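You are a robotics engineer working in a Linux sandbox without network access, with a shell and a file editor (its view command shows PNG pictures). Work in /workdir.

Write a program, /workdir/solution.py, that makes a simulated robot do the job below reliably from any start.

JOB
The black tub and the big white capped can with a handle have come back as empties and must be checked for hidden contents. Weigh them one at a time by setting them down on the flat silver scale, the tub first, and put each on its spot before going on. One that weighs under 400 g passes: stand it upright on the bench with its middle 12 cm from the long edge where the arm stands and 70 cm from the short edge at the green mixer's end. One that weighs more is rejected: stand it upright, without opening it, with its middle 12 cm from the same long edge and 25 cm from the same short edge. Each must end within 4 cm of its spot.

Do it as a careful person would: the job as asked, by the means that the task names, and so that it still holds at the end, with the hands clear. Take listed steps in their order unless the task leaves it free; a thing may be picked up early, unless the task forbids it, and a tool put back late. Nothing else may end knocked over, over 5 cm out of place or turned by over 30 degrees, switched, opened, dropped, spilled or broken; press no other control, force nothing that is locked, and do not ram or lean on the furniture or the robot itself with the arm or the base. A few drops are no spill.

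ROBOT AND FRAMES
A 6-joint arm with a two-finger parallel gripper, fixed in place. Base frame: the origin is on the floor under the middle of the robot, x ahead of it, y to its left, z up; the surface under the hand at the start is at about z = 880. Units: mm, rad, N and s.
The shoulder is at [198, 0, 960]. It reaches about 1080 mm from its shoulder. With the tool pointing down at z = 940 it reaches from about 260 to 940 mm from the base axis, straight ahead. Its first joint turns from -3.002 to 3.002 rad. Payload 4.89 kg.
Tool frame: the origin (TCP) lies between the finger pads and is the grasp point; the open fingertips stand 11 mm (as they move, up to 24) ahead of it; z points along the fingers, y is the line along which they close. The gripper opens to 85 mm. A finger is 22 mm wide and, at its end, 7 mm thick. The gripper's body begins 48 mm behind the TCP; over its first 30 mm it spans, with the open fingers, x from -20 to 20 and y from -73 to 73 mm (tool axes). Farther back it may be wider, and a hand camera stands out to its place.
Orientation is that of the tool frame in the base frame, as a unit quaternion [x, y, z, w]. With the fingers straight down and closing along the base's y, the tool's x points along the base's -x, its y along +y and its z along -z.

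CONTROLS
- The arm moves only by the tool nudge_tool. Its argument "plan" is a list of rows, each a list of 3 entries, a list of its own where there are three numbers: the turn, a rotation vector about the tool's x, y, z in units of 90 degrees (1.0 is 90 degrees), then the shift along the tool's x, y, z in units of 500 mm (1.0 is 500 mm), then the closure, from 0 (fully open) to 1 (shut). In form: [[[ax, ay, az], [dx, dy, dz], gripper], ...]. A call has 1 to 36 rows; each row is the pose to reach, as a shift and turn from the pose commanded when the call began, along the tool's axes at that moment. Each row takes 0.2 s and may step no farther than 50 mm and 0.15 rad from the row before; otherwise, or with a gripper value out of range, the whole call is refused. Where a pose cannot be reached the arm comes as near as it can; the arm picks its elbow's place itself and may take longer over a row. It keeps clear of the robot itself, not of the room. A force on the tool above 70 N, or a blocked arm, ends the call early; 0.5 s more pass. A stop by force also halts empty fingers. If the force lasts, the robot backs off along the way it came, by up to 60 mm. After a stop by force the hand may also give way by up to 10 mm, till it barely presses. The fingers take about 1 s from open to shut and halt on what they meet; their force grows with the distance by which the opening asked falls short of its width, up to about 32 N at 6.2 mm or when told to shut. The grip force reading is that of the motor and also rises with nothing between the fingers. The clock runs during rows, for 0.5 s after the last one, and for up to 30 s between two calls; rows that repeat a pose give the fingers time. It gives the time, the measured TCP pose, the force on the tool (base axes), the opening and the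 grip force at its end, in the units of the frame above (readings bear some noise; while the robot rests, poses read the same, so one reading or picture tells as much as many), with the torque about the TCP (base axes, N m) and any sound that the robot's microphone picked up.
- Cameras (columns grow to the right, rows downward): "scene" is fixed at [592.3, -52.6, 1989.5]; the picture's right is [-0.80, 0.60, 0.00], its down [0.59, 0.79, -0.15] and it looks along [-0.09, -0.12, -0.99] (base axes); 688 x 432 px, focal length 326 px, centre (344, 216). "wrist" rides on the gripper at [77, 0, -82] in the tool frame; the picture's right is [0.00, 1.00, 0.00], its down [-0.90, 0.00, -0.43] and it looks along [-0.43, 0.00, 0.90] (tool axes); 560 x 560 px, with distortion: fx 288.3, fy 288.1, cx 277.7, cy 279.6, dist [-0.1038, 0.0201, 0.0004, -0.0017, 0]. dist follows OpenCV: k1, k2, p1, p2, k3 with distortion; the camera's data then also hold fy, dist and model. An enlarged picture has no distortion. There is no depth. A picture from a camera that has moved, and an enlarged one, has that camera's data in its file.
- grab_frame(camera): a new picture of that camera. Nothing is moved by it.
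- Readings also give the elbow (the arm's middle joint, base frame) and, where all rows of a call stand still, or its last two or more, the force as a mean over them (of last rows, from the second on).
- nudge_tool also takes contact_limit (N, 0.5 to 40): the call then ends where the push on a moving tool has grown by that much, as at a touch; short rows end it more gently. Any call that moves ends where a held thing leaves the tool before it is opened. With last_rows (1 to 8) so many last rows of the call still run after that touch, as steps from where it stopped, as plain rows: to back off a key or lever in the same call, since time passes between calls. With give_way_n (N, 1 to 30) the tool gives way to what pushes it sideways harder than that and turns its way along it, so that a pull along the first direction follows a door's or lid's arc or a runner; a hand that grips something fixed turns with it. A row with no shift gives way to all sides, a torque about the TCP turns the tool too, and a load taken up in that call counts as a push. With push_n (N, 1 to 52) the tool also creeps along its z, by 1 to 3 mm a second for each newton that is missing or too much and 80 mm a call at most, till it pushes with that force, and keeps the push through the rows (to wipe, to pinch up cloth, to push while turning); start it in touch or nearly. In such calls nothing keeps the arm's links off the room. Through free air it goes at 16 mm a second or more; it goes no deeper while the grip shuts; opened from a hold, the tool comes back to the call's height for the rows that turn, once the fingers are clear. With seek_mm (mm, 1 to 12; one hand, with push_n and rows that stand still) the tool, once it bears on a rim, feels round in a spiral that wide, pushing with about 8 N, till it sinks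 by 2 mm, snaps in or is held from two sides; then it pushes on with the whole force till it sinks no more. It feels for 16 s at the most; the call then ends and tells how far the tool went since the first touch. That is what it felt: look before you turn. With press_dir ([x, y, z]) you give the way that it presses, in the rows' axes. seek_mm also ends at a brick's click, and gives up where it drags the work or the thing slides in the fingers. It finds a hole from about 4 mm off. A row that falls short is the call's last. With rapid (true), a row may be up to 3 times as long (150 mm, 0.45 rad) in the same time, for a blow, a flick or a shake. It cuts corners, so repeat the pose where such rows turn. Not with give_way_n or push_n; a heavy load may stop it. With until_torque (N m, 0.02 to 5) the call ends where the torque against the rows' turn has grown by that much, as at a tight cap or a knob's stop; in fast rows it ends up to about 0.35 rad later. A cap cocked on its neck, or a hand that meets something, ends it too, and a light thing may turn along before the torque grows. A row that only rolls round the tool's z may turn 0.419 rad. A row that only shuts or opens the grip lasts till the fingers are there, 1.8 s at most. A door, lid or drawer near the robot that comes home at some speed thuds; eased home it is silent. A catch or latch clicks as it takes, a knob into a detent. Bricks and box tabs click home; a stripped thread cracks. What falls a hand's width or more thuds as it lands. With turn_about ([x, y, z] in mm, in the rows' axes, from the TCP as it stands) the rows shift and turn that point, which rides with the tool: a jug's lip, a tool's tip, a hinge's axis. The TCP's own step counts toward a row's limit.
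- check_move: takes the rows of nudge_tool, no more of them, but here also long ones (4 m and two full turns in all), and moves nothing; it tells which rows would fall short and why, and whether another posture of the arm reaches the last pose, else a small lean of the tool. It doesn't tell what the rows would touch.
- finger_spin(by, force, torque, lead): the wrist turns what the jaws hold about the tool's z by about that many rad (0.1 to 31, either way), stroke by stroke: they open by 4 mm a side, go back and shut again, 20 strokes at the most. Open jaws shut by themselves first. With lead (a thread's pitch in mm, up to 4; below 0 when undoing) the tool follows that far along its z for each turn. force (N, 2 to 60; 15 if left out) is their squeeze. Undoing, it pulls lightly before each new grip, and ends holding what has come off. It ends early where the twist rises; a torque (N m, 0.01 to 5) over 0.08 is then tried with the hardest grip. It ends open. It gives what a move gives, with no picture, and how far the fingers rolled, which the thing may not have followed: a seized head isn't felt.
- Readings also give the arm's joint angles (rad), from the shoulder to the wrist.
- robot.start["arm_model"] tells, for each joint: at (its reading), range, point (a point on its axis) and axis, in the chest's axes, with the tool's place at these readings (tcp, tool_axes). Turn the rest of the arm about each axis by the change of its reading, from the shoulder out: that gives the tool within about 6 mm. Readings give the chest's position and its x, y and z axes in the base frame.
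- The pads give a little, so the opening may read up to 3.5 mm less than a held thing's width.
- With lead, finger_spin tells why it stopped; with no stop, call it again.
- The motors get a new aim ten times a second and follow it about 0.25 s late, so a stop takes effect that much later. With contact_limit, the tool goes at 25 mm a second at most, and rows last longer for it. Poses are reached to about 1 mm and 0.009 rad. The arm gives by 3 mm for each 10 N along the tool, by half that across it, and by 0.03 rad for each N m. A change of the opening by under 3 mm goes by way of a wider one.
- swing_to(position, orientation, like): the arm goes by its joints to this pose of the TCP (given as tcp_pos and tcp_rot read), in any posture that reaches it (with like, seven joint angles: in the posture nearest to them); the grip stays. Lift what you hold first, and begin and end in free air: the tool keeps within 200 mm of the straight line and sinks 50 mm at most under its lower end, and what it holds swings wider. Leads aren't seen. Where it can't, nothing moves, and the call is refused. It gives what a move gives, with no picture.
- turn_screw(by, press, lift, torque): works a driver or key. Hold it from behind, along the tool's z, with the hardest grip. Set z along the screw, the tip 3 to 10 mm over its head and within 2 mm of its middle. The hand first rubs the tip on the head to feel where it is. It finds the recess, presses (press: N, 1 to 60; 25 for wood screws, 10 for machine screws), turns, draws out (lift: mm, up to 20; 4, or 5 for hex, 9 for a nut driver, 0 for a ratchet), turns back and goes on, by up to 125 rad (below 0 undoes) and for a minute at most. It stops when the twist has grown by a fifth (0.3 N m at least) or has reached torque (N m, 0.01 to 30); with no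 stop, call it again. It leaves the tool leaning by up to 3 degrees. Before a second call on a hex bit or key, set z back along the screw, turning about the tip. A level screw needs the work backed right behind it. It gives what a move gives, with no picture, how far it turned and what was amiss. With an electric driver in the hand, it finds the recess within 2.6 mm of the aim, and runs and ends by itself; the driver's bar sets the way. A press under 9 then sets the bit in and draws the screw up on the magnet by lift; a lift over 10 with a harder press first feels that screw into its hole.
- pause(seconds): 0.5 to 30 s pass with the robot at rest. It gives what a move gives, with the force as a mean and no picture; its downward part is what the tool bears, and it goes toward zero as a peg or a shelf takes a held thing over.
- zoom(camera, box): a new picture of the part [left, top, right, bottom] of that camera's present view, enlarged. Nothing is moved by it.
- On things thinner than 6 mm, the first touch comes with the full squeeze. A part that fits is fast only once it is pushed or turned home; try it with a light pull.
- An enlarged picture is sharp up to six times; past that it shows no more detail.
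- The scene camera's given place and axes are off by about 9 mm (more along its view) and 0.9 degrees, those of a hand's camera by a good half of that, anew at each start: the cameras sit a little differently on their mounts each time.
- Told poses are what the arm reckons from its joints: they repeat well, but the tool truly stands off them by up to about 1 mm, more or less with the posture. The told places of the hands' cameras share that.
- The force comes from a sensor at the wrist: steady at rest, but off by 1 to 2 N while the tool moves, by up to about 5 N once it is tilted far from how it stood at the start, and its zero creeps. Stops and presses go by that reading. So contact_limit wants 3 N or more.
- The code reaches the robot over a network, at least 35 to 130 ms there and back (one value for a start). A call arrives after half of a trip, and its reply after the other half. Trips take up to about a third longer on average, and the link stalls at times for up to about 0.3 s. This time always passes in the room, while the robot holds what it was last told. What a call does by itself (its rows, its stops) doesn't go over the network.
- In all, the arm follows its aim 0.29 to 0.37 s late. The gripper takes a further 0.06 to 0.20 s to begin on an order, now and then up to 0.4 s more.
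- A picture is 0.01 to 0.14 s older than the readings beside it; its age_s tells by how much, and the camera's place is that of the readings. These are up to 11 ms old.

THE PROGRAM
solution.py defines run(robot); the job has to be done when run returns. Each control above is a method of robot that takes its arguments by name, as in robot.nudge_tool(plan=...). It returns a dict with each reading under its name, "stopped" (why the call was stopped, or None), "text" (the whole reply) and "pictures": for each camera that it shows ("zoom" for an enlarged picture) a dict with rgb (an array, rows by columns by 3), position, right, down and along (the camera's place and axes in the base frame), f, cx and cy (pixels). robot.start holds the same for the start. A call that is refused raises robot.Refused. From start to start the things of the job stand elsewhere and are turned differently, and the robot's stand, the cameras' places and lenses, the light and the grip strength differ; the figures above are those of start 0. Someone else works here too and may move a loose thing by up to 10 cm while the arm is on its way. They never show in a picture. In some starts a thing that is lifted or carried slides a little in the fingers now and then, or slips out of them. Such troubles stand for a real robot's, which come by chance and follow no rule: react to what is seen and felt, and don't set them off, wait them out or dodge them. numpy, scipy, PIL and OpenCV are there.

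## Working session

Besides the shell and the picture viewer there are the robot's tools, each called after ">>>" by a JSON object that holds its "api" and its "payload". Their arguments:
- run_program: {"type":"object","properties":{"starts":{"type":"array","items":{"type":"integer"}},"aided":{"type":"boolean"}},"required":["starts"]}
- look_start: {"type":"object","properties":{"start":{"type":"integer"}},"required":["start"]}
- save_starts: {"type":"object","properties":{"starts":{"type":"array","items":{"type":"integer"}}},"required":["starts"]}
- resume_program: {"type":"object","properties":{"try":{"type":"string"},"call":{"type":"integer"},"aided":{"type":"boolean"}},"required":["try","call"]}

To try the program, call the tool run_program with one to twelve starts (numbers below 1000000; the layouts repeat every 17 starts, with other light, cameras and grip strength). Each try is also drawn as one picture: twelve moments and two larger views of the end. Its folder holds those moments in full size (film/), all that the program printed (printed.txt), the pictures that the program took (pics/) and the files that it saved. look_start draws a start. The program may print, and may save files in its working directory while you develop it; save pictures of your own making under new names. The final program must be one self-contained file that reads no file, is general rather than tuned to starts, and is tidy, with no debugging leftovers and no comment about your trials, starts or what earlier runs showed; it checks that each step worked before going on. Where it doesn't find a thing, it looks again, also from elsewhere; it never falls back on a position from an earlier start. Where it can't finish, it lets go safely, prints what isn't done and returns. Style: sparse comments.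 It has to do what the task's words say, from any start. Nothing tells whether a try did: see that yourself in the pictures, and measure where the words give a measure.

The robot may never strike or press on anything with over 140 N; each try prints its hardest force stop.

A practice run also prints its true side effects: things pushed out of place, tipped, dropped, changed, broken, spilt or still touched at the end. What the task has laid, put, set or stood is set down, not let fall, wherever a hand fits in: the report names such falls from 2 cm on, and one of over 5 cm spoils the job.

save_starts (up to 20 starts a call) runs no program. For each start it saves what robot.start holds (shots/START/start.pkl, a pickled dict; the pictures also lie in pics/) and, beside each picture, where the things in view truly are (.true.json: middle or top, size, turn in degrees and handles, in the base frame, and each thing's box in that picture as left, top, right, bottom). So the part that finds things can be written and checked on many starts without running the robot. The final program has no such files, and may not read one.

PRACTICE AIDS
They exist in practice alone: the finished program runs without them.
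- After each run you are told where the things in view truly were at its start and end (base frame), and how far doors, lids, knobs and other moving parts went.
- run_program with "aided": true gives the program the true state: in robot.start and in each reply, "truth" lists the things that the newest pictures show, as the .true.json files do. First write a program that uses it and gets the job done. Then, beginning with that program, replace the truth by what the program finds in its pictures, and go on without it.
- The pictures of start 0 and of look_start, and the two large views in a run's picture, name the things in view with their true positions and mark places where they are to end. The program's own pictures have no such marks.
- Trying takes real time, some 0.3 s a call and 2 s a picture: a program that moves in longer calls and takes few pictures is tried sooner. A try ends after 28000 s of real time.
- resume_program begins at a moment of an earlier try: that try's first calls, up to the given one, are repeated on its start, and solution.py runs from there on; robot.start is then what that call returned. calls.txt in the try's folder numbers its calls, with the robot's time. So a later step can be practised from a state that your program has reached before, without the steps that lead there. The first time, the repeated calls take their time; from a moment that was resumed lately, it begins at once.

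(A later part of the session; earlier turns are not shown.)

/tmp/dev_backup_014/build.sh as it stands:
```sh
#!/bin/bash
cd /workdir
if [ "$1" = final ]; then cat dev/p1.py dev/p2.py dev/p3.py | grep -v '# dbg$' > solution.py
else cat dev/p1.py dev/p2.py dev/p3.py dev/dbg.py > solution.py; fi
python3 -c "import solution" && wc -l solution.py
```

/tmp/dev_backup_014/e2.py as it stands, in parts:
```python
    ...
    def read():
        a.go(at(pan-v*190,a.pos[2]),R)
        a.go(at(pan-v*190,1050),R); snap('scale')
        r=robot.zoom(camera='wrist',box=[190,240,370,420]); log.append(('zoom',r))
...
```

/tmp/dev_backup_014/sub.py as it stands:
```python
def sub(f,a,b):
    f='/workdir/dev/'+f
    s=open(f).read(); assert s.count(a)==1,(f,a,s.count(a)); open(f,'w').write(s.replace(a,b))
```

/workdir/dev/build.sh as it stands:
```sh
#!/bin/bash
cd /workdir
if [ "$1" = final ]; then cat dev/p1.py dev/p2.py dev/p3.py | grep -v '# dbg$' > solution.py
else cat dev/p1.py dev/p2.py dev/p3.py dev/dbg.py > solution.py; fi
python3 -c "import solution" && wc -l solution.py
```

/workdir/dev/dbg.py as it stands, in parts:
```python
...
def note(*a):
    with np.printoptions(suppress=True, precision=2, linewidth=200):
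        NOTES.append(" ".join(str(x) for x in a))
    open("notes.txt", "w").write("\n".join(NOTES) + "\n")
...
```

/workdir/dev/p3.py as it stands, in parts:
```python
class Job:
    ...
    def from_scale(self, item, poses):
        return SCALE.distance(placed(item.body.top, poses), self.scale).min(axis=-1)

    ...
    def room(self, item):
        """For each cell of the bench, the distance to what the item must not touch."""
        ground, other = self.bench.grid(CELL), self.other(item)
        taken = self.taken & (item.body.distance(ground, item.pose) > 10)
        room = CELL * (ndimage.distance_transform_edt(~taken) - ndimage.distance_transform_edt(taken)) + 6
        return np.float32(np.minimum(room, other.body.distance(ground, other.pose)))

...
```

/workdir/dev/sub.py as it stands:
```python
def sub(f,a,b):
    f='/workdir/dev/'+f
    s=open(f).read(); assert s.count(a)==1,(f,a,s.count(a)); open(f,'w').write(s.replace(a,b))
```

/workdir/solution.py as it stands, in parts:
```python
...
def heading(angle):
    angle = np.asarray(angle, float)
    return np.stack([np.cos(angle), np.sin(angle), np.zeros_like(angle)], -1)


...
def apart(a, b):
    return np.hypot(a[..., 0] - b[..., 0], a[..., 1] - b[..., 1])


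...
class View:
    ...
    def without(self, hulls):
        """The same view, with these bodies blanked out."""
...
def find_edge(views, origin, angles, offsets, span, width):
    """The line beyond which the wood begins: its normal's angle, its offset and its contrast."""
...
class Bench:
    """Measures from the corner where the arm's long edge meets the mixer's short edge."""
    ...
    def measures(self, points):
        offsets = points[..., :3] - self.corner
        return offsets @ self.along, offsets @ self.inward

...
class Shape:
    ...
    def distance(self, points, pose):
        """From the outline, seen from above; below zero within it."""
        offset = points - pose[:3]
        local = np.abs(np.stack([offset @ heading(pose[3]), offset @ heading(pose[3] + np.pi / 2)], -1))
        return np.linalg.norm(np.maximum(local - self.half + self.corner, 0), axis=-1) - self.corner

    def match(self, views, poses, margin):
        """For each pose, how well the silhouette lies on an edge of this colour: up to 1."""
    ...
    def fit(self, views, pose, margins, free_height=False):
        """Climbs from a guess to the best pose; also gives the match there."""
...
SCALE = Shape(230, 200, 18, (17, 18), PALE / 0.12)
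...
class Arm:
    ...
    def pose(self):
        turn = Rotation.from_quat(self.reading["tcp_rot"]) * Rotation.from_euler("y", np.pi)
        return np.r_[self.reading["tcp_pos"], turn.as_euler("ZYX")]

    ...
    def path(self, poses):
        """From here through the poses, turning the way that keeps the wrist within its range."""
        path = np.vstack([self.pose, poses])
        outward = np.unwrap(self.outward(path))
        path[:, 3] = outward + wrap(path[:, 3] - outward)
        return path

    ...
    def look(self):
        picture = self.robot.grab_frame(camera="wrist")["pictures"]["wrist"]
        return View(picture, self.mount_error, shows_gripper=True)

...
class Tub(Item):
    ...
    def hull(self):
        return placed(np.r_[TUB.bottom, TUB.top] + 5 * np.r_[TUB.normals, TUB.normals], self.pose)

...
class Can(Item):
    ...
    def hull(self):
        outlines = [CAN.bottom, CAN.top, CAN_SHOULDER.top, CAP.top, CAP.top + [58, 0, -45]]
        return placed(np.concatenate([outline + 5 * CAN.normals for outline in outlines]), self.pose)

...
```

```bash
cd /workdir && cat dev/p2.py
```

```text
def find_scale(views, bench, last_seen):
    """The scale's pose, its yaw pointing from the display to the pan, or None."""
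    if last_seen is None:
        ground = bench.grid(6)
        guesses = SCALE.candidates(views, ground, 6, bench.corner[2], bench.measures(ground)[1] > 0)
        shifts, turns = np.arange(-45, 46, 15), np.arange(0, 180, 10)
    else:
        guesses, shifts, turns = [last_seen], np.arange(-135, 136, 15), np.arange(-40, 41, 10)
    moves = np.stack(np.meshgrid(shifts, shifts, 0, np.radians(turns)), -1).reshape(-1, 4)
    fits = [SCALE.fit(views, guess + moves[SCALE.match(views, guess + moves, 15).argmax()], (15, 8, 3))
            for guess in guesses]
    pose, match = max(fits, key=lambda fit: fit[1], default=(None, 0))
    note("scale match", round(match, 2))  # dbg
    if match < GOOD_MATCH:
        return None
    if last_seen is not None:
        return pose

    def lettering(pose):
        samples = [view.sample(display_grid(pose, 2.0, 0)) for view in views]
        return sum(np.std(colours @ LIGHT) for colours, seen in samples if seen.all())

    return max(pose, pose + [0, 0, 0, np.pi], key=lettering)


def display_grid(scale, cell, border):
    """Points on the display, laid out so that its text stands upright."""
    right, down = np.meshgrid(np.arange(-30 - border, 30 + border, cell), np.arange(-12 - border, 12 + border, cell))
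    return placed(np.stack([-DISPLAY_OFFSET - down, -right, np.full_like(right, SCALE_TOP)], -1), scale)


def read_display(view, scale):
    """The grams shown, or None where they can't be made out."""
    cell = 0.2
    rows = [line.split() for line in GLYPH_SHEET.split("\n") if line]
    glyphs = [[".+#".index(c) for row in rows for c in row[i]] for i in range(len(GLYPH_NAMES))]
    colours, seen = view.sample(display_grid(scale, cell, 8))
    if not seen.all():
        return None
    light = np.exp(colours @ LIGHT)
    ink = light / cv2.morphologyEx(light, cv2.MORPH_CLOSE, np.ones((25, 25)))
    height, width = ink.shape
    darkest = np.percentile(ink[height // 4:-height // 4, width // 4:-width // 4], 4)
    threshold = (1 + np.clip(cv2.erode(ink, np.ones((11, 11))), darkest, (1 + darkest) / 2)) / 2
    count, labels, boxes, _ = cv2.connectedComponentsWithStats(np.uint8(ink < threshold), connectivity=4)
    text = ""
    for label in sorted(range(1, count), key=lambda label: boxes[label, 0]):
        x, y, w, h, area = boxes[label]
        if min(x, y) == 0 or x + w == width or y + h == height or area * cell ** 2 < 4:
            continue
        if h * cell < 4 and 1.4 * h < w < 3 * h and abs(y - height / 2) * cell < 6 and not text:
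            text = "-"
        elif 7 < h * cell < 19 and w * cell > 4:
            patch = cv2.resize(np.float32(labels[y:y + h, x:x + w] == label), (8, 12), interpolation=cv2.INTER_AREA)
            likeness = np.corrcoef(patch.ravel() + 1e-6 * np.arange(patch.size), glyphs)[0, 1:]
            text += GLYPH_NAMES[likeness.argmax()] if likeness.max() > 0.78 else "?"
    return int(text[:-1]) if re.fullmatch(r"-?\d+g", text) else None


def floor_plan(views, ground):
    """Where something stands and where that can't be told: bare bench looks alike from all sides."""
    looks = []
    for view in views:
        colours, seen = view.sample(ground)
        slant = (view.position - ground)[..., :2] / (view.position[2] - ground[..., 2:])
        look = blur(np.dstack([colours @ LIGHT, 2 * colours @ YELLOW]), 1.3)
        looks.append((look, ndimage.binary_erosion(seen, iterations=2), slant))
    unlike = np.full(ground.shape[:2], np.inf)
    for (look_a, seen_a, slant_a), (look_b, seen_b, slant_b) in itertools.combinations(looks, 2):
        both = seen_a & seen_b & (np.linalg.norm(slant_a - slant_b, axis=-1) > 0.3)
        if both.sum() < 500:
            continue
        change = look_a - look_b
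        change -= np.median(change[both], axis=0)
        calm = np.float32(both & (np.abs(change) < [0.25, 0.16]).all(axis=-1))
        change -= blur(change * calm[..., None], 14) / (blur(calm, 14)[..., None] + 0.02)
        energy = blur(both * np.sum(change ** 2, axis=-1), 3) / (blur(np.float32(both), 3) + 1e-3)
        unlike = np.where(both, np.minimum(unlike, np.sqrt(energy)), unlike)
    unknown = np.isinf(unlike)
    taken = ndimage.binary_opening((unlike > 0.038) & ~unknown, iterations=3)
    return ndimage.binary_fill_holes(taken), unknown


def cheapest_path(cost, start, goal, final_cost, cell):
    """Through a grid of (turn, row, column), in which the turns wrap around."""
    nodes = np.arange(cost.size).reshape(cost.shape)
    links = [(nodes[:, :, :-1], nodes[:, :, 1:], cell), (nodes[:, :-1], nodes[:, 1:], cell),
             (nodes[:, :-1, :-1], nodes[:, 1:, 1:], 1.414 * cell), (nodes[:, :-1, 1:], nodes[:, 1:, :-1], 1.414 * cell),
             (nodes, np.roll(nodes, 1, axis=0), 2 * cell)]
    tails, heads = (np.concatenate([link[end].ravel() for link in links]) for end in (0, 1))
    lengths = np.concatenate([np.full(link[0].size, link[2]) for link in links])
    graph = sparse.csr_matrix((lengths * (cost.flat[tails] + cost.flat[heads]) / 2, (tails, heads)), (cost.size,) * 2)
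    totals, before = dijkstra(graph, directed=False, indices=nodes[(0, *start)], return_predecessors=True)
    ends = nodes[(slice(None), *goal)]
    path = [ends[np.argmin(totals[ends] + final_cost)]]
    while before[path[-1]] >= 0:
        path.append(before[path[-1]])
    return np.unravel_index(path[::-1], cost.shape)


def orientation(poses):
    """A hand pose is x, y, z and three angles: where its camera looks, its lean back and its roll."""
    return Rotation.from_euler("ZYX", poses[..., 3:]) * Rotation.from_euler("y", np.pi)


def backed(poses, distance):
    """The hand drawn back along its fingers."""
    shift = orientation(poses).apply([0, 0, -distance])
    return poses + np.concatenate([shift, 0 * shift], axis=-1)


class Arm:
    def __init__(self, robot):
        self.robot, self.reading, self.closure = robot, robot.start, 0.0
        self.shoulder = np.array(robot.start["chest position"]) + robot.start["arm_model"]["point"][0]
        self.mount_error = np.zeros(6)
        self.unloaded = 0.0

    @property
    def pose(self):
        turn = Rotation.from_quat(self.reading["tcp_rot"]) * Rotation.from_euler("y", np.pi)
        return np.r_[self.reading["tcp_pos"], turn.as_euler("ZYX")]

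    def outward(self, points):
        return azimuth(points[..., :3] - self.shoulder)

    def path(self, poses):
        """From here through the poses, turning the way that keeps the wrist within its range."""
        path = np.vstack([self.pose, poses])
        outward = np.unwrap(self.outward(path))
        path[:, 3] = outward + wrap(path[:, 3] - outward)
        return path

    def rows(self, poses):
        back = orientation(self.pose).inv()
        turns = (back * orientation(poses)).as_rotvec() / (np.pi / 2)
        for before, turn in zip(turns, turns[1:]):
            if np.linalg.norm(turn - before) > 2:  # past half a turn
                turn *= 1 - 4 / np.linalg.norm(turn)
        shifts = back.apply(poses[:, :3] - self.pose[:3]) / 500
        return [[turn.tolist(), shift.tolist(), self.closure] for turn, shift in zip(turns, shifts)]

    @staticmethod
    def paced(path, step, turn):
        """The path as a function of the number of rows, and how many it takes."""
        strides = np.diff(path, axis=0)
        rows = np.maximum(np.linalg.norm(strides[:, :3], axis=1) / step, np.linalg.norm(strides[:, 3:], axis=1) / turn)
        marks = np.r_[0, np.cumsum(rows + 1e-6)]
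        return interp1d(marks, path, axis=0, fill_value="extrapolate"), marks[-1]

    def reaches(self, poses):
        path = self.path(poses)
        while 2 * (len(path) - 1) <= 36:
            path = np.insert(path, np.arange(1, len(path)), (path[:-1] + path[1:]) / 2, axis=0)
        try:
            reply = self.robot.check_move(plan=self.rows(path[1:]))
        except self.robot.Refused:
            note("  refused")  # dbg
            return False
        if reply.get("would fall short"):  # dbg
            note("  check", len(path) - 1, path[-1, :4].round(1), short(reply["text"]))  # dbg
        return not reply.get("would fall short")

    def follow(self, poses, step=40.0, turn=0.12, **options):
        """Starts and ends gently; tells whether the hand got there."""
        pose_at, length = self.paced(self.path(poses), step, turn)
        stops = np.linspace(0, length, int(length // 22) + 2)
        for begin, end in zip(stops, stops[1:]):
            phases = np.linspace(0, np.pi, int((end - begin) * np.pi / 2) + 2)[1:]
            stretch = pose_at(begin + (end - begin) * (1 - np.cos(phases)) / 2)
            self.reading = self.robot.nudge_tool(plan=self.rows(stretch), **options)
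            askew = (orientation(self.pose).inv() * orientation(stretch[-1])).magnitude()
            if self.reading["stopped"] or np.linalg.norm(self.pose[:3] - stretch[-1, :3]) > 15 or askew > 0.08:
                return False
        return True

    def over(self, low, radius):
        """A pose above this one that clears all on the bench, at least so far from the arm's base."""
        outward = heading(self.outward(low))
        high = np.r_[low[:2], max(low[2], TRAVEL_Z), low[3:]]
        high[:3] += max(0, radius - apart(low, self.shoulder)) * outward
        for _ in range(30):
            if self.stretch(high) > max(EASY_REACH, self.stretch(low)):
                high[:3] -= 10 * outward
        return high

    def way_to(self, pose):
        """Up, across and down, swinging wider where the elbow would meet the robot's body; or None."""
        for radius in (0, 440, 520, 600):
            way = np.array([self.over(low, radius) for low in np.linspace(*self.path([pose]), 7)] + [pose])
            if self.reaches(way):
                return way
        return None

    def travel(self, pose):
        way = self.way_to(pose)
        return way is not None and self.follow(way)

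    def stretch(self, poses):
        """How far the wrist is from the shoulder."""
        return np.linalg.norm(backed(poses, 240)[..., :3] - self.shoulder, axis=-1)

    def lower(self, depth, limit):
        """Creeps down until a touch."""
        while depth > 0:
            drops = np.arange(1.5, min(depth, 52) + 1.5, 1.5)
            poses = self.pose - drops[:, None] * [0, 0, 1, 0, 0, 0]
            self.reading = self.robot.nudge_tool(plan=self.rows(poses), contact_limit=limit)
            if self.reading["stopped"]:
                return True
            depth -= drops[-1]
        return False

    def grip(self, closure):
        self.closure = closure
        for rows in (1, 2):
            self.reading = self.robot.nudge_tool(plan=[[[0, 0, 0], [0, 0, 0], closure]] * rows)

    def load(self):
        """The downward force on the hand."""
        self.reading = self.robot.pause(seconds=0.5)
        return -self.reading["ft_force"][2]

    def look(self):
        picture = self.robot.grab_frame(camera="wrist")["pictures"]["wrist"]
        return View(picture, self.mount_error, shows_gripper=True)

    def look_closely(self, points):
        pixels = self.look().project(points).reshape(-1, 2)
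        middle, half = pixels.mean(axis=0), max(47, 0.65 * np.ptp(pixels, axis=0).max())
        box = np.clip(np.r_[middle - half, middle + half], 0, 559).round().astype(int).tolist()
        return View(self.robot.zoom(camera="wrist", box=box)["pictures"]["zoom"], self.mount_error)

    def face(self, target, look, height):
        """Brings the target into the clear part of the wrist picture, from as steeply above as it can."""
        for distance in (40, -30, 100, -100, 160, 220, 280, 340):
            slant = np.arctan2(distance + 60, height + 80 - target[2])
            pose = np.r_[(target - distance * heading(look))[:2], height, look, 0.18 - slant, 0]
            if self.stretch(pose) < EASY_REACH and apart(pose, self.shoulder) > 330 and self.travel(pose):
                return True
        return False


class Item:
    """A thing to be weighed. Its marker is the part by which it is found and gripped."""

    def __init__(self):
        self.pose = None
        self.felt = 0.0  # its weight in N, as the wrist felt it

    def settle(self, views, guess, margins):
        return self.marker.fit(views, guess, margins)

    def find(self, views, bench, level_at, near=None):
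        ground = bench.grid(6)
        allowed = bench.measures(ground)[1] > -20
        if near is not None:
            allowed &= apart(ground, near) < 250
        fits = []
        for guess in self.marker.candidates(views, ground, 6, bench.corner[2] + SCALE_TOP / 2, allowed):
            guess = self.marker.fit(views, guess, (12, 6))[0]
            guess[2] = level_at(guess)
            fits.append(self.settle(views, guess, (6, 3)))
        pose, match = max(fits, key=lambda fit: fit[1], default=(None, 0))
        if match > GOOD_MATCH:
            self.pose = pose
        return match > GOOD_MATCH


class Tub(Item):
    """Pinched by its sloping wall, just under the rim."""
    name, body, marker = "tub", TUB, RIM
    gap = (1, 14)
    styles, twists = (1, -1), np.radians([0, 45, -45, 90, -90])

    def hull(self):
        return placed(np.r_[TUB.bottom, TUB.top] + 5 * np.r_[TUB.normals, TUB.normals], self.pose)

    def hand(self, poses, bearings, side):
        angles = np.c_[bearings + side * np.pi / 2, 0 * bearings, 0 * bearings + side * 0.115]
        return np.c_[poses[:, :3] + 77 * heading(bearings) + 74 * UP, angles]

    def sag(self, view, hand):
        """How far the rim beside the fingers lies under its place; it may lie aslant."""
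        drops, degrees = np.arange(-12, 42, 0.5), np.arange(18, 50, 0.5)
        arc = azimuth(hand[:3] - self.pose[:3]) - np.sign(hand[5]) * np.radians(degrees)
        rim = self.pose[:3] + 80 * heading(arc) + RIM.heights[1] * UP
        edges = []
        for slope in np.arange(-0.3, 0.5, 0.05):
            light = view.sample(rim - (drops[:, None] + slope * (degrees - 25))[..., None] * UP)[0] @ LIGHT
            edges.append(ndimage.gaussian_filter1d(np.abs(np.median(np.gradient(light, axis=0), axis=1)), 4))
        return drops[np.max(edges, axis=0).argmax()]


class Can(Item):
    """Gripped by its cap, under which it hangs straight; a leaning hand reaches farther."""
    name, body, marker = "can", CAN, CAP
    gap = (42, 51)
    styles, twists = np.radians([0, 12, 22, 30, 37, 44]), (0,)

    def settle(self, views, guess, margins):
        pose, cap_match = CAP.fit(views, guess, margins)
        turned = np.c_[np.tile(pose[:3], (180, 1)), np.radians(np.arange(0, 360, 2))]
        matches = CAN.match(views, turned, 5) + CAN_SHOULDER.match(views, turned, 5)
        return turned[matches.argmax()], (cap_match + min(cap_match, 1.8 * matches.max())) / 2

    def hull(self):
        outlines = [CAN.bottom, CAN.top, CAN_SHOULDER.top, CAP.top, CAP.top + [58, 0, -45]]
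        return placed(np.concatenate([outline + 5 * CAN.normals for outline in outlines]), self.pose)

    def hand(self, poses, bearings, lean):
        return np.c_[poses[:, :3] + (264 + 3 * lean) * UP, bearings, 0 * bearings - lean, 0 * bearings]

    def sag(self, view, hand):
        drops = np.arange(-12, 42, 0.5)
        return drops[CAP.match([view], self.pose - drops[:, None] * [0, 0, 1, 0], 5).argmax()]
```

```bash
cd /workdir && cat -n dev/p3.py
```

```text
     1	
     2	
     3	class Job:
     4	    # Where the hand goes to look: degrees from the bench's inward direction toward the mixer,
     5	    # distance from the arm's base, height, the camera's turn from outward, and its lean back.
     6	    WIDE_LOOKS = [(0, 450, 1390, 0, 15), (-30, 450, 1390, 0, 8), (0, 640, 1290, 0, -6), (32, 500, 1380, 0, 5)]
     7	    MIXER_END_LOOKS = [(56, 560, 1330, 30, -20), (47, 600, 1300, -47, 0)]
     8	    MIDDLE_LOOKS = [(27, 600, 1300, 5, 3), (20, 560, 1300, 70, 0), (-10, 560, 1300, -80, 5)]
     9	
    10	    def __init__(self, robot):
    11	        self.robot, self.arm = robot, Arm(robot)
    12	        self.items = [Tub(), Can()]
    13	        self.spots = {}
    14	        self.inward, self.side = 0.0, 1
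    15	        self.bench = self.scale = self.taken = self.unknown = None
    16	
    17	    def tour(self, looks, shift=0):
    18	        views = []
    19	        for angle, distance, height, turn, lean in looks:
    20	            outward = self.inward + self.side * np.radians(angle + shift)
    21	            x, y, _ = self.arm.shoulder + distance * heading(outward)
    22	            angles = [outward + self.side * np.radians(turn), np.radians(lean), 0]
    23	            if any(self.arm.travel(np.r_[x, y, z, angles]) for z in (height, 1280)):
    24	                views.append(self.arm.look())
    25	            else:  # dbg
    26	                note("skipped look", angle, distance, self.arm.pose.round(1))  # dbg
    27	        return views
    28	
    29	    def full_tour(self, shift=0):
    30	        return self.tour(sorted(self.WIDE_LOOKS + self.MIXER_END_LOOKS + self.MIDDLE_LOOKS), shift)
    31	
    32	    def get_bearings(self):
    33	        """Finds the bench's edges and all that stands on it."""
    34	        base = np.r_[self.arm.shoulder[:2], BENCH_Z]
    35	        span = np.arange(-700, 701, 10.0)
    36	        pictures = self.robot.start["pictures"]
    37	        firsts = View(pictures["scene"]), View(pictures["wrist"], shows_gripper=True)
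    38	        self.inward = max((find_edge([view], base, np.radians(np.arange(-180, 180, 2)), np.arange(60, 620, 8.0), span, 48)
    39	                           for view in firsts), key=lambda edge: edge[2])[0]
    40	        views = []
    41	        for shift in (0, -15, 15):
    42	            views += self.tour(self.WIDE_LOOKS, shift)
    43	            side = mixer_side(views, base + 250 * heading(self.inward), self.inward)
    44	            if side:
    45	                break
    46	        else:
    47	            raise Unfinished("the green mixer is not to be seen")
    48	        self.side = side
    49	        views += self.tour(self.MIXER_END_LOOKS + self.MIDDLE_LOOKS)
    50	        self.arm.mount_error, height = calibrate(views)
    51	        if abs(height - BENCH_Z) > 7:
    52	            base[2] = height
    53	
    54	        angles = self.inward + np.radians(np.arange(-5, 5.1, 0.25))
    55	        self.inward, offset, contrast = find_edge(views, base, angles, np.arange(100, 600, 2.0), span, 10)
    56	        note("mount", self.arm.mount_error[:3].round(1), round(height, 1), "long", round(np.degrees(self.inward), 2), offset, round(contrast, 2))  # dbg
    57	        if contrast < 0.06:
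    58	            raise Unfinished("the bench's long edge is not to be seen")
    59	        front, along = base + offset * heading(self.inward), self.inward - side * np.pi / 2
    60	        self.bench = Bench(front - 800 * heading(along), along, self.inward)
    61	        self.find_things(views)
    62	
    63	        for shift in (0, 8, -8):
    64	            views += self.tour(self.MIXER_END_LOOKS, shift) if shift else []
    65	            hulls = [item.hull() for item in self.items]
    66	            offset, contrast = find_end([view.without(hulls) for view in views], front, along, self.inward)
    67	            note("short", offset, round(contrast, 2), (front + offset * heading(along)).round())  # dbg
    68	            if contrast > 0.22:
    69	                break
    70	        else:
    71	            raise Unfinished("the bench's short edge is not to be seen")
    72	        self.bench = Bench(front + offset * heading(along), along, self.inward)
    73	        self.map_bench(views)
    74	
    75	    def find_things(self, views):
    76	        """Adds views from elsewhere while something is missing."""
    77	        for shift in (0, -10, 10):
    78	            views += self.full_tour(shift) if shift else []
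    79	            missing = [item.name for item in self.items if not item.find(views, self.bench, self.level_at)]
    80	            if not missing:
    81	                hulls = [item.hull() for item in self.items]
    82	                scale = find_scale([view.without(hulls) for view in views], self.bench, self.scale)
    83	                if scale is not None:
    84	                    self.scale = scale
    85	                    note("things", *[i.pose.round(1) for i in self.items], self.scale.round(2))  # dbg
    86	                    return
    87	                missing = ["scale"]
    88	            note("missing", missing)  # dbg
    89	        raise Unfinished(f"the {missing[0]} is not to be found standing on the bench")
    90	
    91	    def map_bench(self, views):
    92	        ground = self.bench.grid(CELL)
    93	        hulls = [item.hull() for item in self.items] + [placed(SCALE.top + 8 * SCALE.normals, self.scale)]
    94	        taken, unknown = floor_plan([view.without(hulls) for view in views], ground)
    95	        known = (np.minimum(*self.bench.measures(ground)) < 20) | (SCALE.distance(ground, self.scale) < 16)
    96	        for item in self.items:
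    97	            known |= item.body.distance(ground, item.pose) < 16
    98	        self.taken, self.unknown = taken & ~known, unknown & ~known
    99	
   100	    def survey(self):
   101	        views = self.full_tour()
   102	        self.find_things(views)
   103	        self.map_bench(views)
   104	
   105	    def level_at(self, pose):
   106	        on_scale = self.scale is not None and SCALE.distance(pose[:3], self.scale) < 0
   107	        return self.bench.corner[2] + on_scale * SCALE_TOP
   108	
   109	    def from_scale(self, item, poses):
   110	        return SCALE.distance(placed(item.body.top, poses), self.scale).min(axis=-1)
   111	
   112	    def other(self, item):
   113	        return self.items[1 - self.items.index(item)]
   114	
   115	    def locate(self, item):
   116	        """Looks from two sides at where the item was last, and failing that everywhere."""
   117	        for _ in range(2):
   118	            top = item.pose[:3] + item.marker.heights[1] * UP
   119	            height = max(TRAVEL_Z, top[2] + 150)
   120	            views = []
   121	            for turn in (-0.6, 0.6, 0, -1.3, 1.3):
   122	                if len(views) < 2 and self.arm.face(top, self.arm.outward(top) + turn, height):
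   123	                    views.append(self.arm.look())
   124	            if views and item.find(views, self.bench, self.level_at, near=item.pose):
   125	                pose, match = item.marker.fit(views, item.pose, (6, 3, 2), free_height=True)
   126	                note("located", item.name, item.pose.round(1), "free", (pose - item.pose)[:3].round(1), round(match, 2), len(views))  # dbg
   127	                if 6 < abs(pose[2] - item.pose[2]) < 28 and SCALE.distance(pose[:3], self.scale) < 90:
   128	                    item.pose = pose  # astride the scale's edge
   129	                return
   130	            note("lost", item.name)  # dbg
   131	            self.survey()
   132	
   133	    def room(self, item):
   134	        """For each cell of the bench, the distance to what the item must not touch."""
   135	        ground, other = self.bench.grid(CELL), self.other(item)
   136	        taken = self.taken & (item.body.distance(ground, item.pose) > 10)
   137	        room = CELL * (ndimage.distance_transform_edt(~taken) - ndimage.distance_transform_edt(taken)) + 6
   138	        return np.float32(np.minimum(room, other.body.distance(ground, other.pose)))
   139	
   140	    def route(self, item, goal):
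   141	        """The item's poses on a low way round the other things, lifted high only where there is none."""
   142	        cell, other = 3 * CELL, self.other(item)
   143	        ground, room = self.bench.grid(CELL)[::3, ::3], self.room(item)[::3, ::3]
   144	        yaws = item.pose[3] + np.radians([0] if item.body.round else np.arange(0, 180, 15))
   145	        around = self.bench.point(*np.meshgrid(*[np.arange(-14, 15) * cell] * 2))
   146	        footprints = [np.uint8(item.body.distance(around, np.r_[self.bench.corner, yaw]) < 2) for yaw in yaws]
   147	        clearance = np.array([cv2.erode(room, footprint) for footprint in footprints])
   148	        between = np.float32(other.body.distance(ground, other.pose))
   149	        cost = 1 + 15 * np.exp(-np.maximum(clearance, -30) / 15)
   150	        cost += 300 * (np.array([cv2.erode(between, footprint) for footprint in footprints]) < 3)
   151	        cost += 30 * np.array([cv2.filter2D(np.float32(self.unknown[::3, ::3]), -1, f / f.sum()) for f in footprints])
   152	        cost += np.maximum(0, 100 - np.minimum(*self.bench.measures(ground))) / 4
   153	
   154	        start, end = (np.unravel_index(apart(ground, p).argmin(), room.shape) for p in (item.pose, goal))
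   155	        final_cost = 60 * cost[(slice(None), *end)]
   156	        if SCALE.distance(goal, self.scale) < 0:
   157	            final_cost += 300 * np.cos(yaws - self.scale[3]) ** 2  # broadside to the display
   158	        turns, rows, columns = cheapest_path(cost, start, end, final_cost, cell)
   159	        tight = clearance[turns, rows, columns]
   160	        note("route", len(turns), "tightest", tight.min().round(), "at ends", tight[[0, -1]].round())  # dbg
   161	        if tight[-1] < -8:
   162	            raise Unfinished(f"something stands where the {item.name} has to go")
   163	        poses = np.c_[ground[rows, columns], np.unwrap(yaws[turns], period=np.pi)]
   164	        poses = np.vstack([item.pose, ndimage.gaussian_filter1d(poses, 2, axis=0, mode="nearest"), np.r_[goal, poses[-1, 3]]])
   165	        blocked = ndimage.binary_dilation(np.r_[False, tight < min(-8, tight[0] - 4), False], iterations=4)
   166	        heights = np.where(blocked, HIGH_CARRY, LOW_CARRY + SCALE_TOP * (self.from_scale(item, poses) < 30))
   167	        poses[:, 2] = self.bench.corner[2] + ndimage.uniform_filter1d(heights, 3, mode="nearest")
   168	        dump_route(self, item, poses)  # dbg
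   169	        return np.vstack([item.pose, poses, np.r_[goal[:2], self.level_at(goal), poses[-1, 3]]])
   170	
   171	    def choose_grip(self, item, route, failed):
   172	        """The hand's poses along the route, for the most comfortable grip that reaches all of it."""
   173	        arm, other = self.arm, self.other(item)
   174	        room, ground = self.room(item)[::4, ::4], self.bench.grid(CELL)[::4, ::4]
   175	        progress = np.r_[0, np.linspace(0, 1, len(route) - 2), 1]
   176	
   177	        def key_poses(hands):
   178	            between = hands[np.linspace(1, len(hands) - 2, 14).round().astype(int)]
   179	            return np.vstack([backed(hands[0], HOVER), hands[0], between, hands[-1], backed(hands[-1], RETREAT)])
   180	
   181	        def discomfort(hands):
   182	            poses = key_poses(hands)
   183	            wrist = wrap(poses[:, 3] - arm.outward(poses))
   184	            cost = 20 * np.mean(wrist ** 2) + 150 * abs(hands[0, 4]) + 15 * abs(hands[-1, 3] - hands[0, 3])
   185	            cost += 300 * max(0, np.abs(wrist).max() - 2.1) + 3 * max(0, arm.stretch(poses).max() - EASY_REACH)
   186	            cost += 2 * max(0, 350 - apart(poses, arm.shoulder).min())
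   187	            cost += sum(60 for grasp in failed if apart(grasp, hands[0]) < 20 and abs(wrap(grasp - hands[0])[3]) < 0.4)
   188	            if item.marker.heights[1] < HIGH_CARRY:
   189	                ends = hands[[0, -1]]
   190	                fingers = [end[:3] + side * 50 * heading(end[3] + np.pi / 2) for end in ends for side in (-1, 1)]
   191	                cost += sum(3 * max(0, 30 - room.flat[apart(ground, finger).argmin()]) for finger in fingers)
   192	                cost += 4 * max(0, 140 - other.body.distance(poses[:, :3], other.pose).min())
   193	            return cost
   194	
   195	        options = [item.hand(route, bearing + route[:, 3] - route[0, 3] + twist * progress, style)
   196	                   for bearing in np.radians(np.arange(0, 360, 15)) for twist in item.twists for style in item.styles]
   197	        for hands in sorted(options, key=discomfort)[:40]:
   198	            way = arm.way_to(backed(hands[0], HOVER))
   199	            if way is not None and arm.reaches(np.vstack([way, key_poses(hands)[1:]])):
   200	                note("grip", np.degrees(hands[0, 3:]).round(), "to", np.degrees(hands[-1, 3]).round(), "cost", round(discomfort(hands)))  # dbg
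   201	                return hands
   202	            note("grip out of reach")  # dbg
   203	        raise Unfinished(f"the arm can't reach all the way with the {item.name}")
   204	
   205	    def reach_for(self, item, grasp):
   206	        """Closes in, looking again at each stage; tells whether the fingers are now around it."""
   207	        arm, expected = self.arm, item.pose.copy()
   208	        if not arm.travel(backed(grasp, HOVER)):
   209	            return False
   210	        for distance in (40, 0):
   211	            pose, match = item.marker.fit([arm.look()], item.pose, (8, 4, 2))
   212	            note(" see", (pose - expected)[:2].round(1), round(match, 2))  # dbg
   213	            if match < GOOD_MATCH or apart(pose, expected) > 15:
   214	                return False
   215	            item.pose = pose
   216	            target = backed(grasp + np.r_[(pose - expected)[:3], 0, 0, 0], distance)
   217	            if not arm.follow([target], step=8, contact_limit=8):
   218	                note(" touched", arm.reading["stopped"], (arm.pose - target).round(1))  # dbg
   219	                return False
   220	        return True
   221	
   222	    def take_hold(self, item):
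   223	        self.arm.unloaded = self.arm.load()
   224	        self.arm.grip(1.0)
   225	        note(" gap", self.arm.reading["finger_gap"], self.arm.reading["finger_force"])  # dbg
   226	        return item.gap[0] < self.arm.reading["finger_gap"] < item.gap[1]
   227	
   228	    def carry(self, item, route, hands):
   229	        """Lifts and carries in stages; what has slid is set down where there is room, to be gripped anew."""
   230	        arm, sag = self.arm, 0.0
   231	        stops = np.linspace(1, len(route) - 2, len(route) // 14 + 2).round().astype(int)
   232	        for before, here in zip(np.r_[0, stops], stops):
   233	            stage = hands[before + 1:here + 1]
   234	            if sag > SLID and arm.reaches(stage + [0, 0, sag, 0, 0, 0]):
   235	                stage = stage + [0, 0, sag, 0, 0, 0]
   236	            arrived = arm.follow(stage, step=20 if before else 8, turn=0.08)
   237	            item.pose = route[here] + np.r_[(arm.pose - hands[here])[:3], 0]
   238	            if "left the tool" in (arm.reading["stopped"] or "") or arm.reading["finger_gap"] < item.gap[0] / 2:
   239	                note(" lost hold", arm.reading["stopped"], arm.reading["finger_gap"], item.pose.round())  # dbg
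   240	                break
   241	            view = arm.look()
   242	            sag = item.sag(view, arm.pose)
   243	            if here == stops[-1] and self.from_scale(item, item.pose) < 0:  # dbg
   244	                note(" scale under", SCALE.match([view.without([item.hull()])], self.scale[None], 4).round(2))  # dbg
   245	            note(" stage", here, len(route) - 2, arrived, "sag", sag, arm.reading["finger_gap"], arm.reading["ft_force"])  # dbg
   246	            if here == 1 and sag < SLID:
   247	                item.felt = arm.load() - arm.unloaded
   248	                note(" felt", round(item.felt, 1))  # dbg
   249	            has_room = here == 1 or self.from_scale(item, item.pose) > 15
   250	            if not arrived or here == stops[-1] or (sag > SLID and has_room):
   251	                self.set_down(item, sag)
   252	                break
   253	        item.pose[2] = self.level_at(item.pose)
   254	
   255	    def set_down(self, item, sag):
   256	        """Lowers the item until the hand no longer bears it."""
   257	        arm = self.arm
   258	        foot = arm.pose[2] - item.pose[2]
   259	        for _ in range(3):
   260	            arm.lower(arm.pose[2] - foot - self.bench.corner[2] + 12, 3 + max(0, item.felt) / 5)
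   261	            note(" touch at", round(arm.pose[2] - foot - self.level_at(item.pose), 1), bool(arm.reading["stopped"]))  # dbg
   262	            if arm.pose[2] - foot - max(0, sag) < self.level_at(item.pose) + 10:
   263	                break
   264	        for _ in range(5):
   265	            borne = arm.load() - arm.unloaded
   266	            note("  bears", round(borne, 1))  # dbg
   267	            if borne < 2:
   268	                break
   269	            arm.follow([arm.pose - [0, 0, 0.3 * borne + 0.3, 0, 0, 0]], step=1)
   270	
   271	    def let_go(self):
   272	        self.arm.grip(0.0)
   273	        self.arm.follow([backed(self.arm.pose, RETREAT)], step=15)
   274	
   275	    def make_way(self, item, goal):
   276	        """Moves the other item aside if it stands where this one has to go."""
   277	        other = self.other(item)
   278	        needed = np.linalg.norm(item.body.top[:, :2], axis=1).max()
   279	        if other.body.distance(goal, other.pose) > needed + 5:
   280	            return
   281	        if other in self.spots:
   282	            raise Unfinished(f"the {other.name} already stands where the {item.name} has to go")
   283	        ground = self.bench.grid(CELL)
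   284	        free = np.minimum.reduce([self.room(other), SCALE.distance(ground, self.scale), apart(ground, goal) - needed - 60,
   285	                                  np.minimum(*self.bench.measures(ground)) + 10]) > 115
   286	        if not free.any():
   287	            raise Unfinished(f"the {other.name} is in the way and there is no room for it")
   288	        self.bring(other, ground[free][apart(ground[free], other.pose).argmin()], 30)
   289	
   290	    def bring(self, item, goal, tolerance):
   291	        self.locate(item)
   292	        failed = []
   293	        for _ in range(10):
   294	            if apart(item.pose, goal) < tolerance:
   295	                return
   296	            self.make_way(item, goal)
   297	            route = self.route(item, goal)
   298	            hands = self.choose_grip(item, route, failed)
   299	            if self.reach_for(item, hands[0]) and self.take_hold(item):
   300	                self.carry(item, route, hands)
   301	            else:
   302	                failed.append(hands[0])
   303	            self.let_go()
   304	            self.locate(item)
   305	        if apart(item.pose, goal) >= tolerance:
   306	            raise Unfinished(f"the {item.name} could not be brought to its place")
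   307	
   308	    def read_scale(self):
   309	        """A reading that two pictures agree on."""
   310	        display, readings = display_grid(self.scale, 4.0, 10), []
   311	        for turn in (0, 0.4, -0.4, 0.8, -0.8):
   312	            if self.arm.face(display.mean(axis=(0, 1)), self.scale[3] + turn, TRAVEL_Z + 20):
   313	                for _ in range(2):
   314	                    grams = read_display(self.arm.look_closely(display), self.scale)
   315	                    note("display", grams)  # dbg
   316	                    if grams is not None and any(abs(grams - earlier) <= 2 for earlier in readings):
   317	                        return grams
   318	                    readings += [] if grams is None else [grams]
   319	        return None
   320	
   321	    def weigh(self, item):
   322	        """The scale's reading counts where it agrees roughly with what the wrist felt."""
   323	        zero = None
   324	        for _ in range(4):
   325	            zero = self.read_scale() if zero is None else zero
   326	            if zero is not None:
   327	                self.bring(item, placed(np.array([[PAN_OFFSET, 0, SCALE_TOP]]), self.scale)[0], 15)
   328	                shown, felt = self.read_scale(), item.felt * 1000 / 9.81
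   329	                if shown is not None and abs(shown - zero - felt) < 150 + 0.2 * felt:
   330	                    return shown - zero
   331	            self.survey()
   332	        raise Unfinished(f"the scale gave no trustworthy weight for the {item.name}")
   333	
   334	    def do(self):
   335	        self.get_bearings()
   336	        for item in self.items:
   337	            if self.spots:
   338	                self.survey()
   339	            grams = self.weigh(item)
   340	            passed = grams < LIMIT_GRAMS
   341	            print(f"The {item.name} weighs {grams} g: {'passed' if passed else 'rejected'}.")
   342	            spot = self.bench.point(*(PASS_SPOT if passed else REJECT_SPOT))
   343	            self.bring(item, spot, 15)
   344	            self.spots[item] = spot
   345	        for item, spot in self.spots.items():
   346	            self.bring(item, spot, 22)
   347	
   348	    def withdraw(self):
   349	        """Leaves the hand open and well above everything."""
   350	        if self.arm.closure:
   351	            self.arm.lower(HIGH_CARRY + 10, 4)
   352	            self.let_go()
   353	        self.arm.follow([self.arm.over(self.arm.pose, 0)])
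   354	
   355	
   356	def run(robot):
   357	    job = Job(robot)
   358	    try:
   359	        job.do()
   360	        print("Both are weighed and stand on their spots.")
   361	    except (Unfinished, robot.Refused) as trouble:
   362	        left = [item.name for item in job.items if item not in job.spots]
   363	        print(f"Not finished: {trouble}. Not on its spot: {', '.join(left) or 'unchecked'}.")
   364	    job.withdraw()
```

```bash
cd /workdir && cp -r dev dev_backup_0100 && python3 - <<'EOF'
import sys; sys.path.insert(0,'dev')
from sub import sub
sub('p3.py', '''        self.inward = max((find_edge([view], base, np.radians(np.arange(-180, 180, 2)), np.arange(60, 620, 8.0), span, 48)
                           for view in firsts), key=lambda edge: edge[2])[0]
''', '''        angles = np.radians(np.arange(-180, 180, 2))
        edges = [find_edge([view], base, angles, np.arange(60, 620, 8.0), span, 48) for view in firsts]
        self.inward = max(edges, key=lambda edge: edge[2])[0]
''')
sub('p3.py', '''        self.bench = Bench(front - 800 * heading(along), along, self.inward)
''', '''        self.bench = Bench(front - 800 * heading(along), along, self.inward)  # until the short edge is found
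''')
sub('p3.py', '''        poses = np.vstack([item.pose, ndimage.gaussian_filter1d(poses, 2, axis=0, mode="nearest"), np.r_[goal, poses[-1, 3]]])
''', '''        smooth = ndimage.gaussian_filter1d(poses, 2, axis=0, mode="nearest")
        poses = np.vstack([item.pose, smooth, np.r_[goal, poses[-1, 3]]])
''')
sub('p3.py', '''        free = np.minimum.reduce([self.room(other), SCALE.distance(ground, self.scale), apart(ground, goal) - needed - 60,
                                  np.minimum(*self.bench.measures(ground)) + 10]) > 115
''', '''        gaps = [self.room(other), SCALE.distance(ground, self.scale), apart(ground, goal) - needed - 60,
                np.minimum(*self.bench.measures(ground)) + 10]
        free = np.min(gaps, axis=0) > 115
''')
sub('p3.py', '''                pose, match = item.marker.fit(views, item.pose, (6, 3, 2), free_height=True)
                note("located", item.name, item.pose.round(1), "free", (pose - item.pose)[:3].round(1), round(match, 2), len(views))  # dbg
''', '''                pose = item.marker.fit(views, item.pose, (6, 3, 2), free_height=True)[0]
                note("located", item.name, item.pose.round(1), "free", (pose - item.pose)[:3].round(1), len(views))  # dbg
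''')
sub('p3.py', '''            view = arm.look()
            sag = item.sag(view, arm.pose)
            if here == stops[-1] and self.from_scale(item, item.pose) < 0:  # dbg
                note(" scale under", SCALE.match([view.without([item.hull()])], self.scale[None], 4).round(2))  # dbg
''', '''            sag = item.sag(arm.look(), arm.pose)
''')
sub('p3.py', '''    def withdraw(self):
''', '''    def left_to_do(self):
        return [item.name for item in self.items if item not in self.spots or apart(item.pose, self.spots[item]) > 40]

    def withdraw(self):
''')
sub('p3.py', '''    except (Unfinished, robot.Refused) as trouble:
        left = [item.name for item in job.items if item not in job.spots]
        print(f"Not finished: {trouble}. Not on its spot: {', '.join(left) or 'unchecked'}.")
    job.withdraw()
''', '''    except Exception as trouble:
        left = " and the ".join(job.left_to_do())
        print(f"Not finished: {trouble}.", f"Not on the right spot: the {left}." if left else "The last check is missing.")
    try:
        job.withdraw()
    except robot.Refused as trouble:
        print(f"The hand could not be withdrawn: {trouble}")
''')
EOF
dev/build.sh final; awk 'length>120{print FILENAME": "FNR": "length}' solution.py
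python3 - <<'EOF'
import ast,re
src=open('/workdir/solution.py').read()
t=ast.parse(src)
names=set()
for n in ast.walk(t):
    if isinstance(n,(ast.FunctionDef,ast.ClassDef)): names.add(n.name)
    if isinstance(n,ast.Name) and isinstance(n.ctx,ast.Store): names.add(n.id)
    if isinstance(n,ast.Attribute) and isinstance(n.ctx,ast.Store): names.add(n.attr)
    if isinstance(n,(ast.Import,ast.ImportFrom)):
        for a in n.names: names.add((a.asname or a.name))
for n in sorted(names):
    c=len(re.findall(r'\b'+re.escape(n)+r'\b',src))
    if c<2: print(n,c)
EOF
grep -n "#" solution.py | grep -v '^[0-9]*:[.#+ ]*$'; cat dev/dbg.py
```

```text
1002 solution.py
solution.py: 998: 123
run 1
15:PASS_SPOT = (700, 120)  # from the short edge at the mixer's end, from the long edge
20:LOW_CARRY, HIGH_CARRY = 48.0, 170.0  # room to sag in the fingers; clear of cups and jugs
27:# Weights of log red, green and blue that bring out a colour.
30:STRAW = np.float32([0, 1, -1])  # a yellow that holds where red is overexposed
35:# Where the open gripper shows in the wrist picture.
335:CAN_SHOULDER = Shape(116, 112, 30, (209, 210), PALE / 0.12, shift=-27)  # the handle is on the other side
338:PAN_OFFSET = 18.0  # from the scale's middle, away from the display
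376:    glyphs = [[".+#".index(c) for row in rows for c in row[i]] for i in range(len(GLYPH_NAMES))]
478:            if np.linalg.norm(turn - before) > 2:  # past half a turn
586:        self.felt = 0.0  # its weight in N, as the wrist felt it
657:    # Where the hand goes to look: degrees from the bench's inward direction toward the mixer,
658:    # distance from the arm's base, height, the camera's turn from outward, and its lean back.
711:        self.bench = Bench(front - 800 * heading(along), along, self.inward)  # until the short edge is found
775:                    item.pose = pose  # astride the scale's edge
803:            final_cost += 300 * np.cos(yaws - self.scale[3]) ** 2  # broadside to the display


NOTES = []
def note(*a):
    with np.printoptions(suppress=True, precision=2, linewidth=200):
        NOTES.append(" ".join(str(x) for x in a))
    open("notes.txt", "w").write("\n".join(NOTES) + "\n")
COUNT = [0]
def dump_route(job, item, poses):
    g = job.bench.grid(CELL)
    im = np.full(g.shape, 255, np.uint8)
    im[job.unknown] = (200, 200, 120); im[job.taken] = (60, 60, 60)
    im[np.abs(SCALE.distance(g, job.scale)) < 2] = (0, 150, 0)
    for i in job.items: im[i.body.distance(g, i.pose) < 0] = (255, 120, 120)
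    for p in poses[::4]:
        a, b = job.bench.measures(placed(item.body.top, p))
        cv2.polylines(im, [np.int32(np.c_[a + 50, b + 50] / CELL)], True, (0, 0, 255) if p[2] < 1000 else (255, 0, 255), 1)
    COUNT[0] += 1
    cv2.imwrite("route%02d.png" % COUNT[0], im[:, ::-1])
def short(text):
    m = re.search(r"row (\d+)(?:[, \d]*, (\d+))? \(row \d+: (.{0,40})", text)
    return m.groups() if m else text[:80]
_run = run
def run(robot):
    import traceback
    try:
        _run(robot)
    except Exception:
        note(traceback.format_exc()); raise
```

```bash
cd /workdir && python3 - <<'EOF'
import sys; sys.path.insert(0,'dev')
from sub import sub
sub('p3.py', '''        print(f"Not finished: {trouble}.", f"Not on the right spot: the {left}." if left else "The last check is missing.")
''', '''        print(f"Not finished: {trouble}.")
        print(f"Not on the right spot: the {left}." if left else "Both were set on their spots, but not checked again.")
''')
EOF
dev/build.sh final; awk 'length>120{print FILENAME": "FNR": "length}' solution.py; tail -32 solution.py; grep -c "note(" solution.py
```

```text
1003 solution.py
            passed = grams < LIMIT_GRAMS
            print(f"The {item.name} weighs {grams} g: {'passed' if passed else 'rejected'}.")
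            spot = self.bench.point(*(PASS_SPOT if passed else REJECT_SPOT))
            self.bring(item, spot, 15)
            self.spots[item] = spot
        for item, spot in self.spots.items():
            self.bring(item, spot, 22)

    def left_to_do(self):
        return [item.name for item in self.items if item not in self.spots or apart(item.pose, self.spots[item]) > 40]

    def withdraw(self):
        """Leaves the hand open and well above everything."""
        if self.arm.closure:
            self.arm.lower(HIGH_CARRY + 10, 4)
            self.let_go()
        self.arm.follow([self.arm.over(self.arm.pose, 0)])


def run(robot):
    job = Job(robot)
    try:
        job.do()
        print("Both are weighed and stand on their spots.")
    except Exception as trouble:
        left = " and the ".join(job.left_to_do())
        print(f"Not finished: {trouble}.")
        print(f"Not on the right spot: the {left}." if left else "Both were set on their spots, but not checked again.")
    try:
        job.withdraw()
    except robot.Refused as trouble:
        print(f"The hand could not be withdrawn: {trouble}")
0
```

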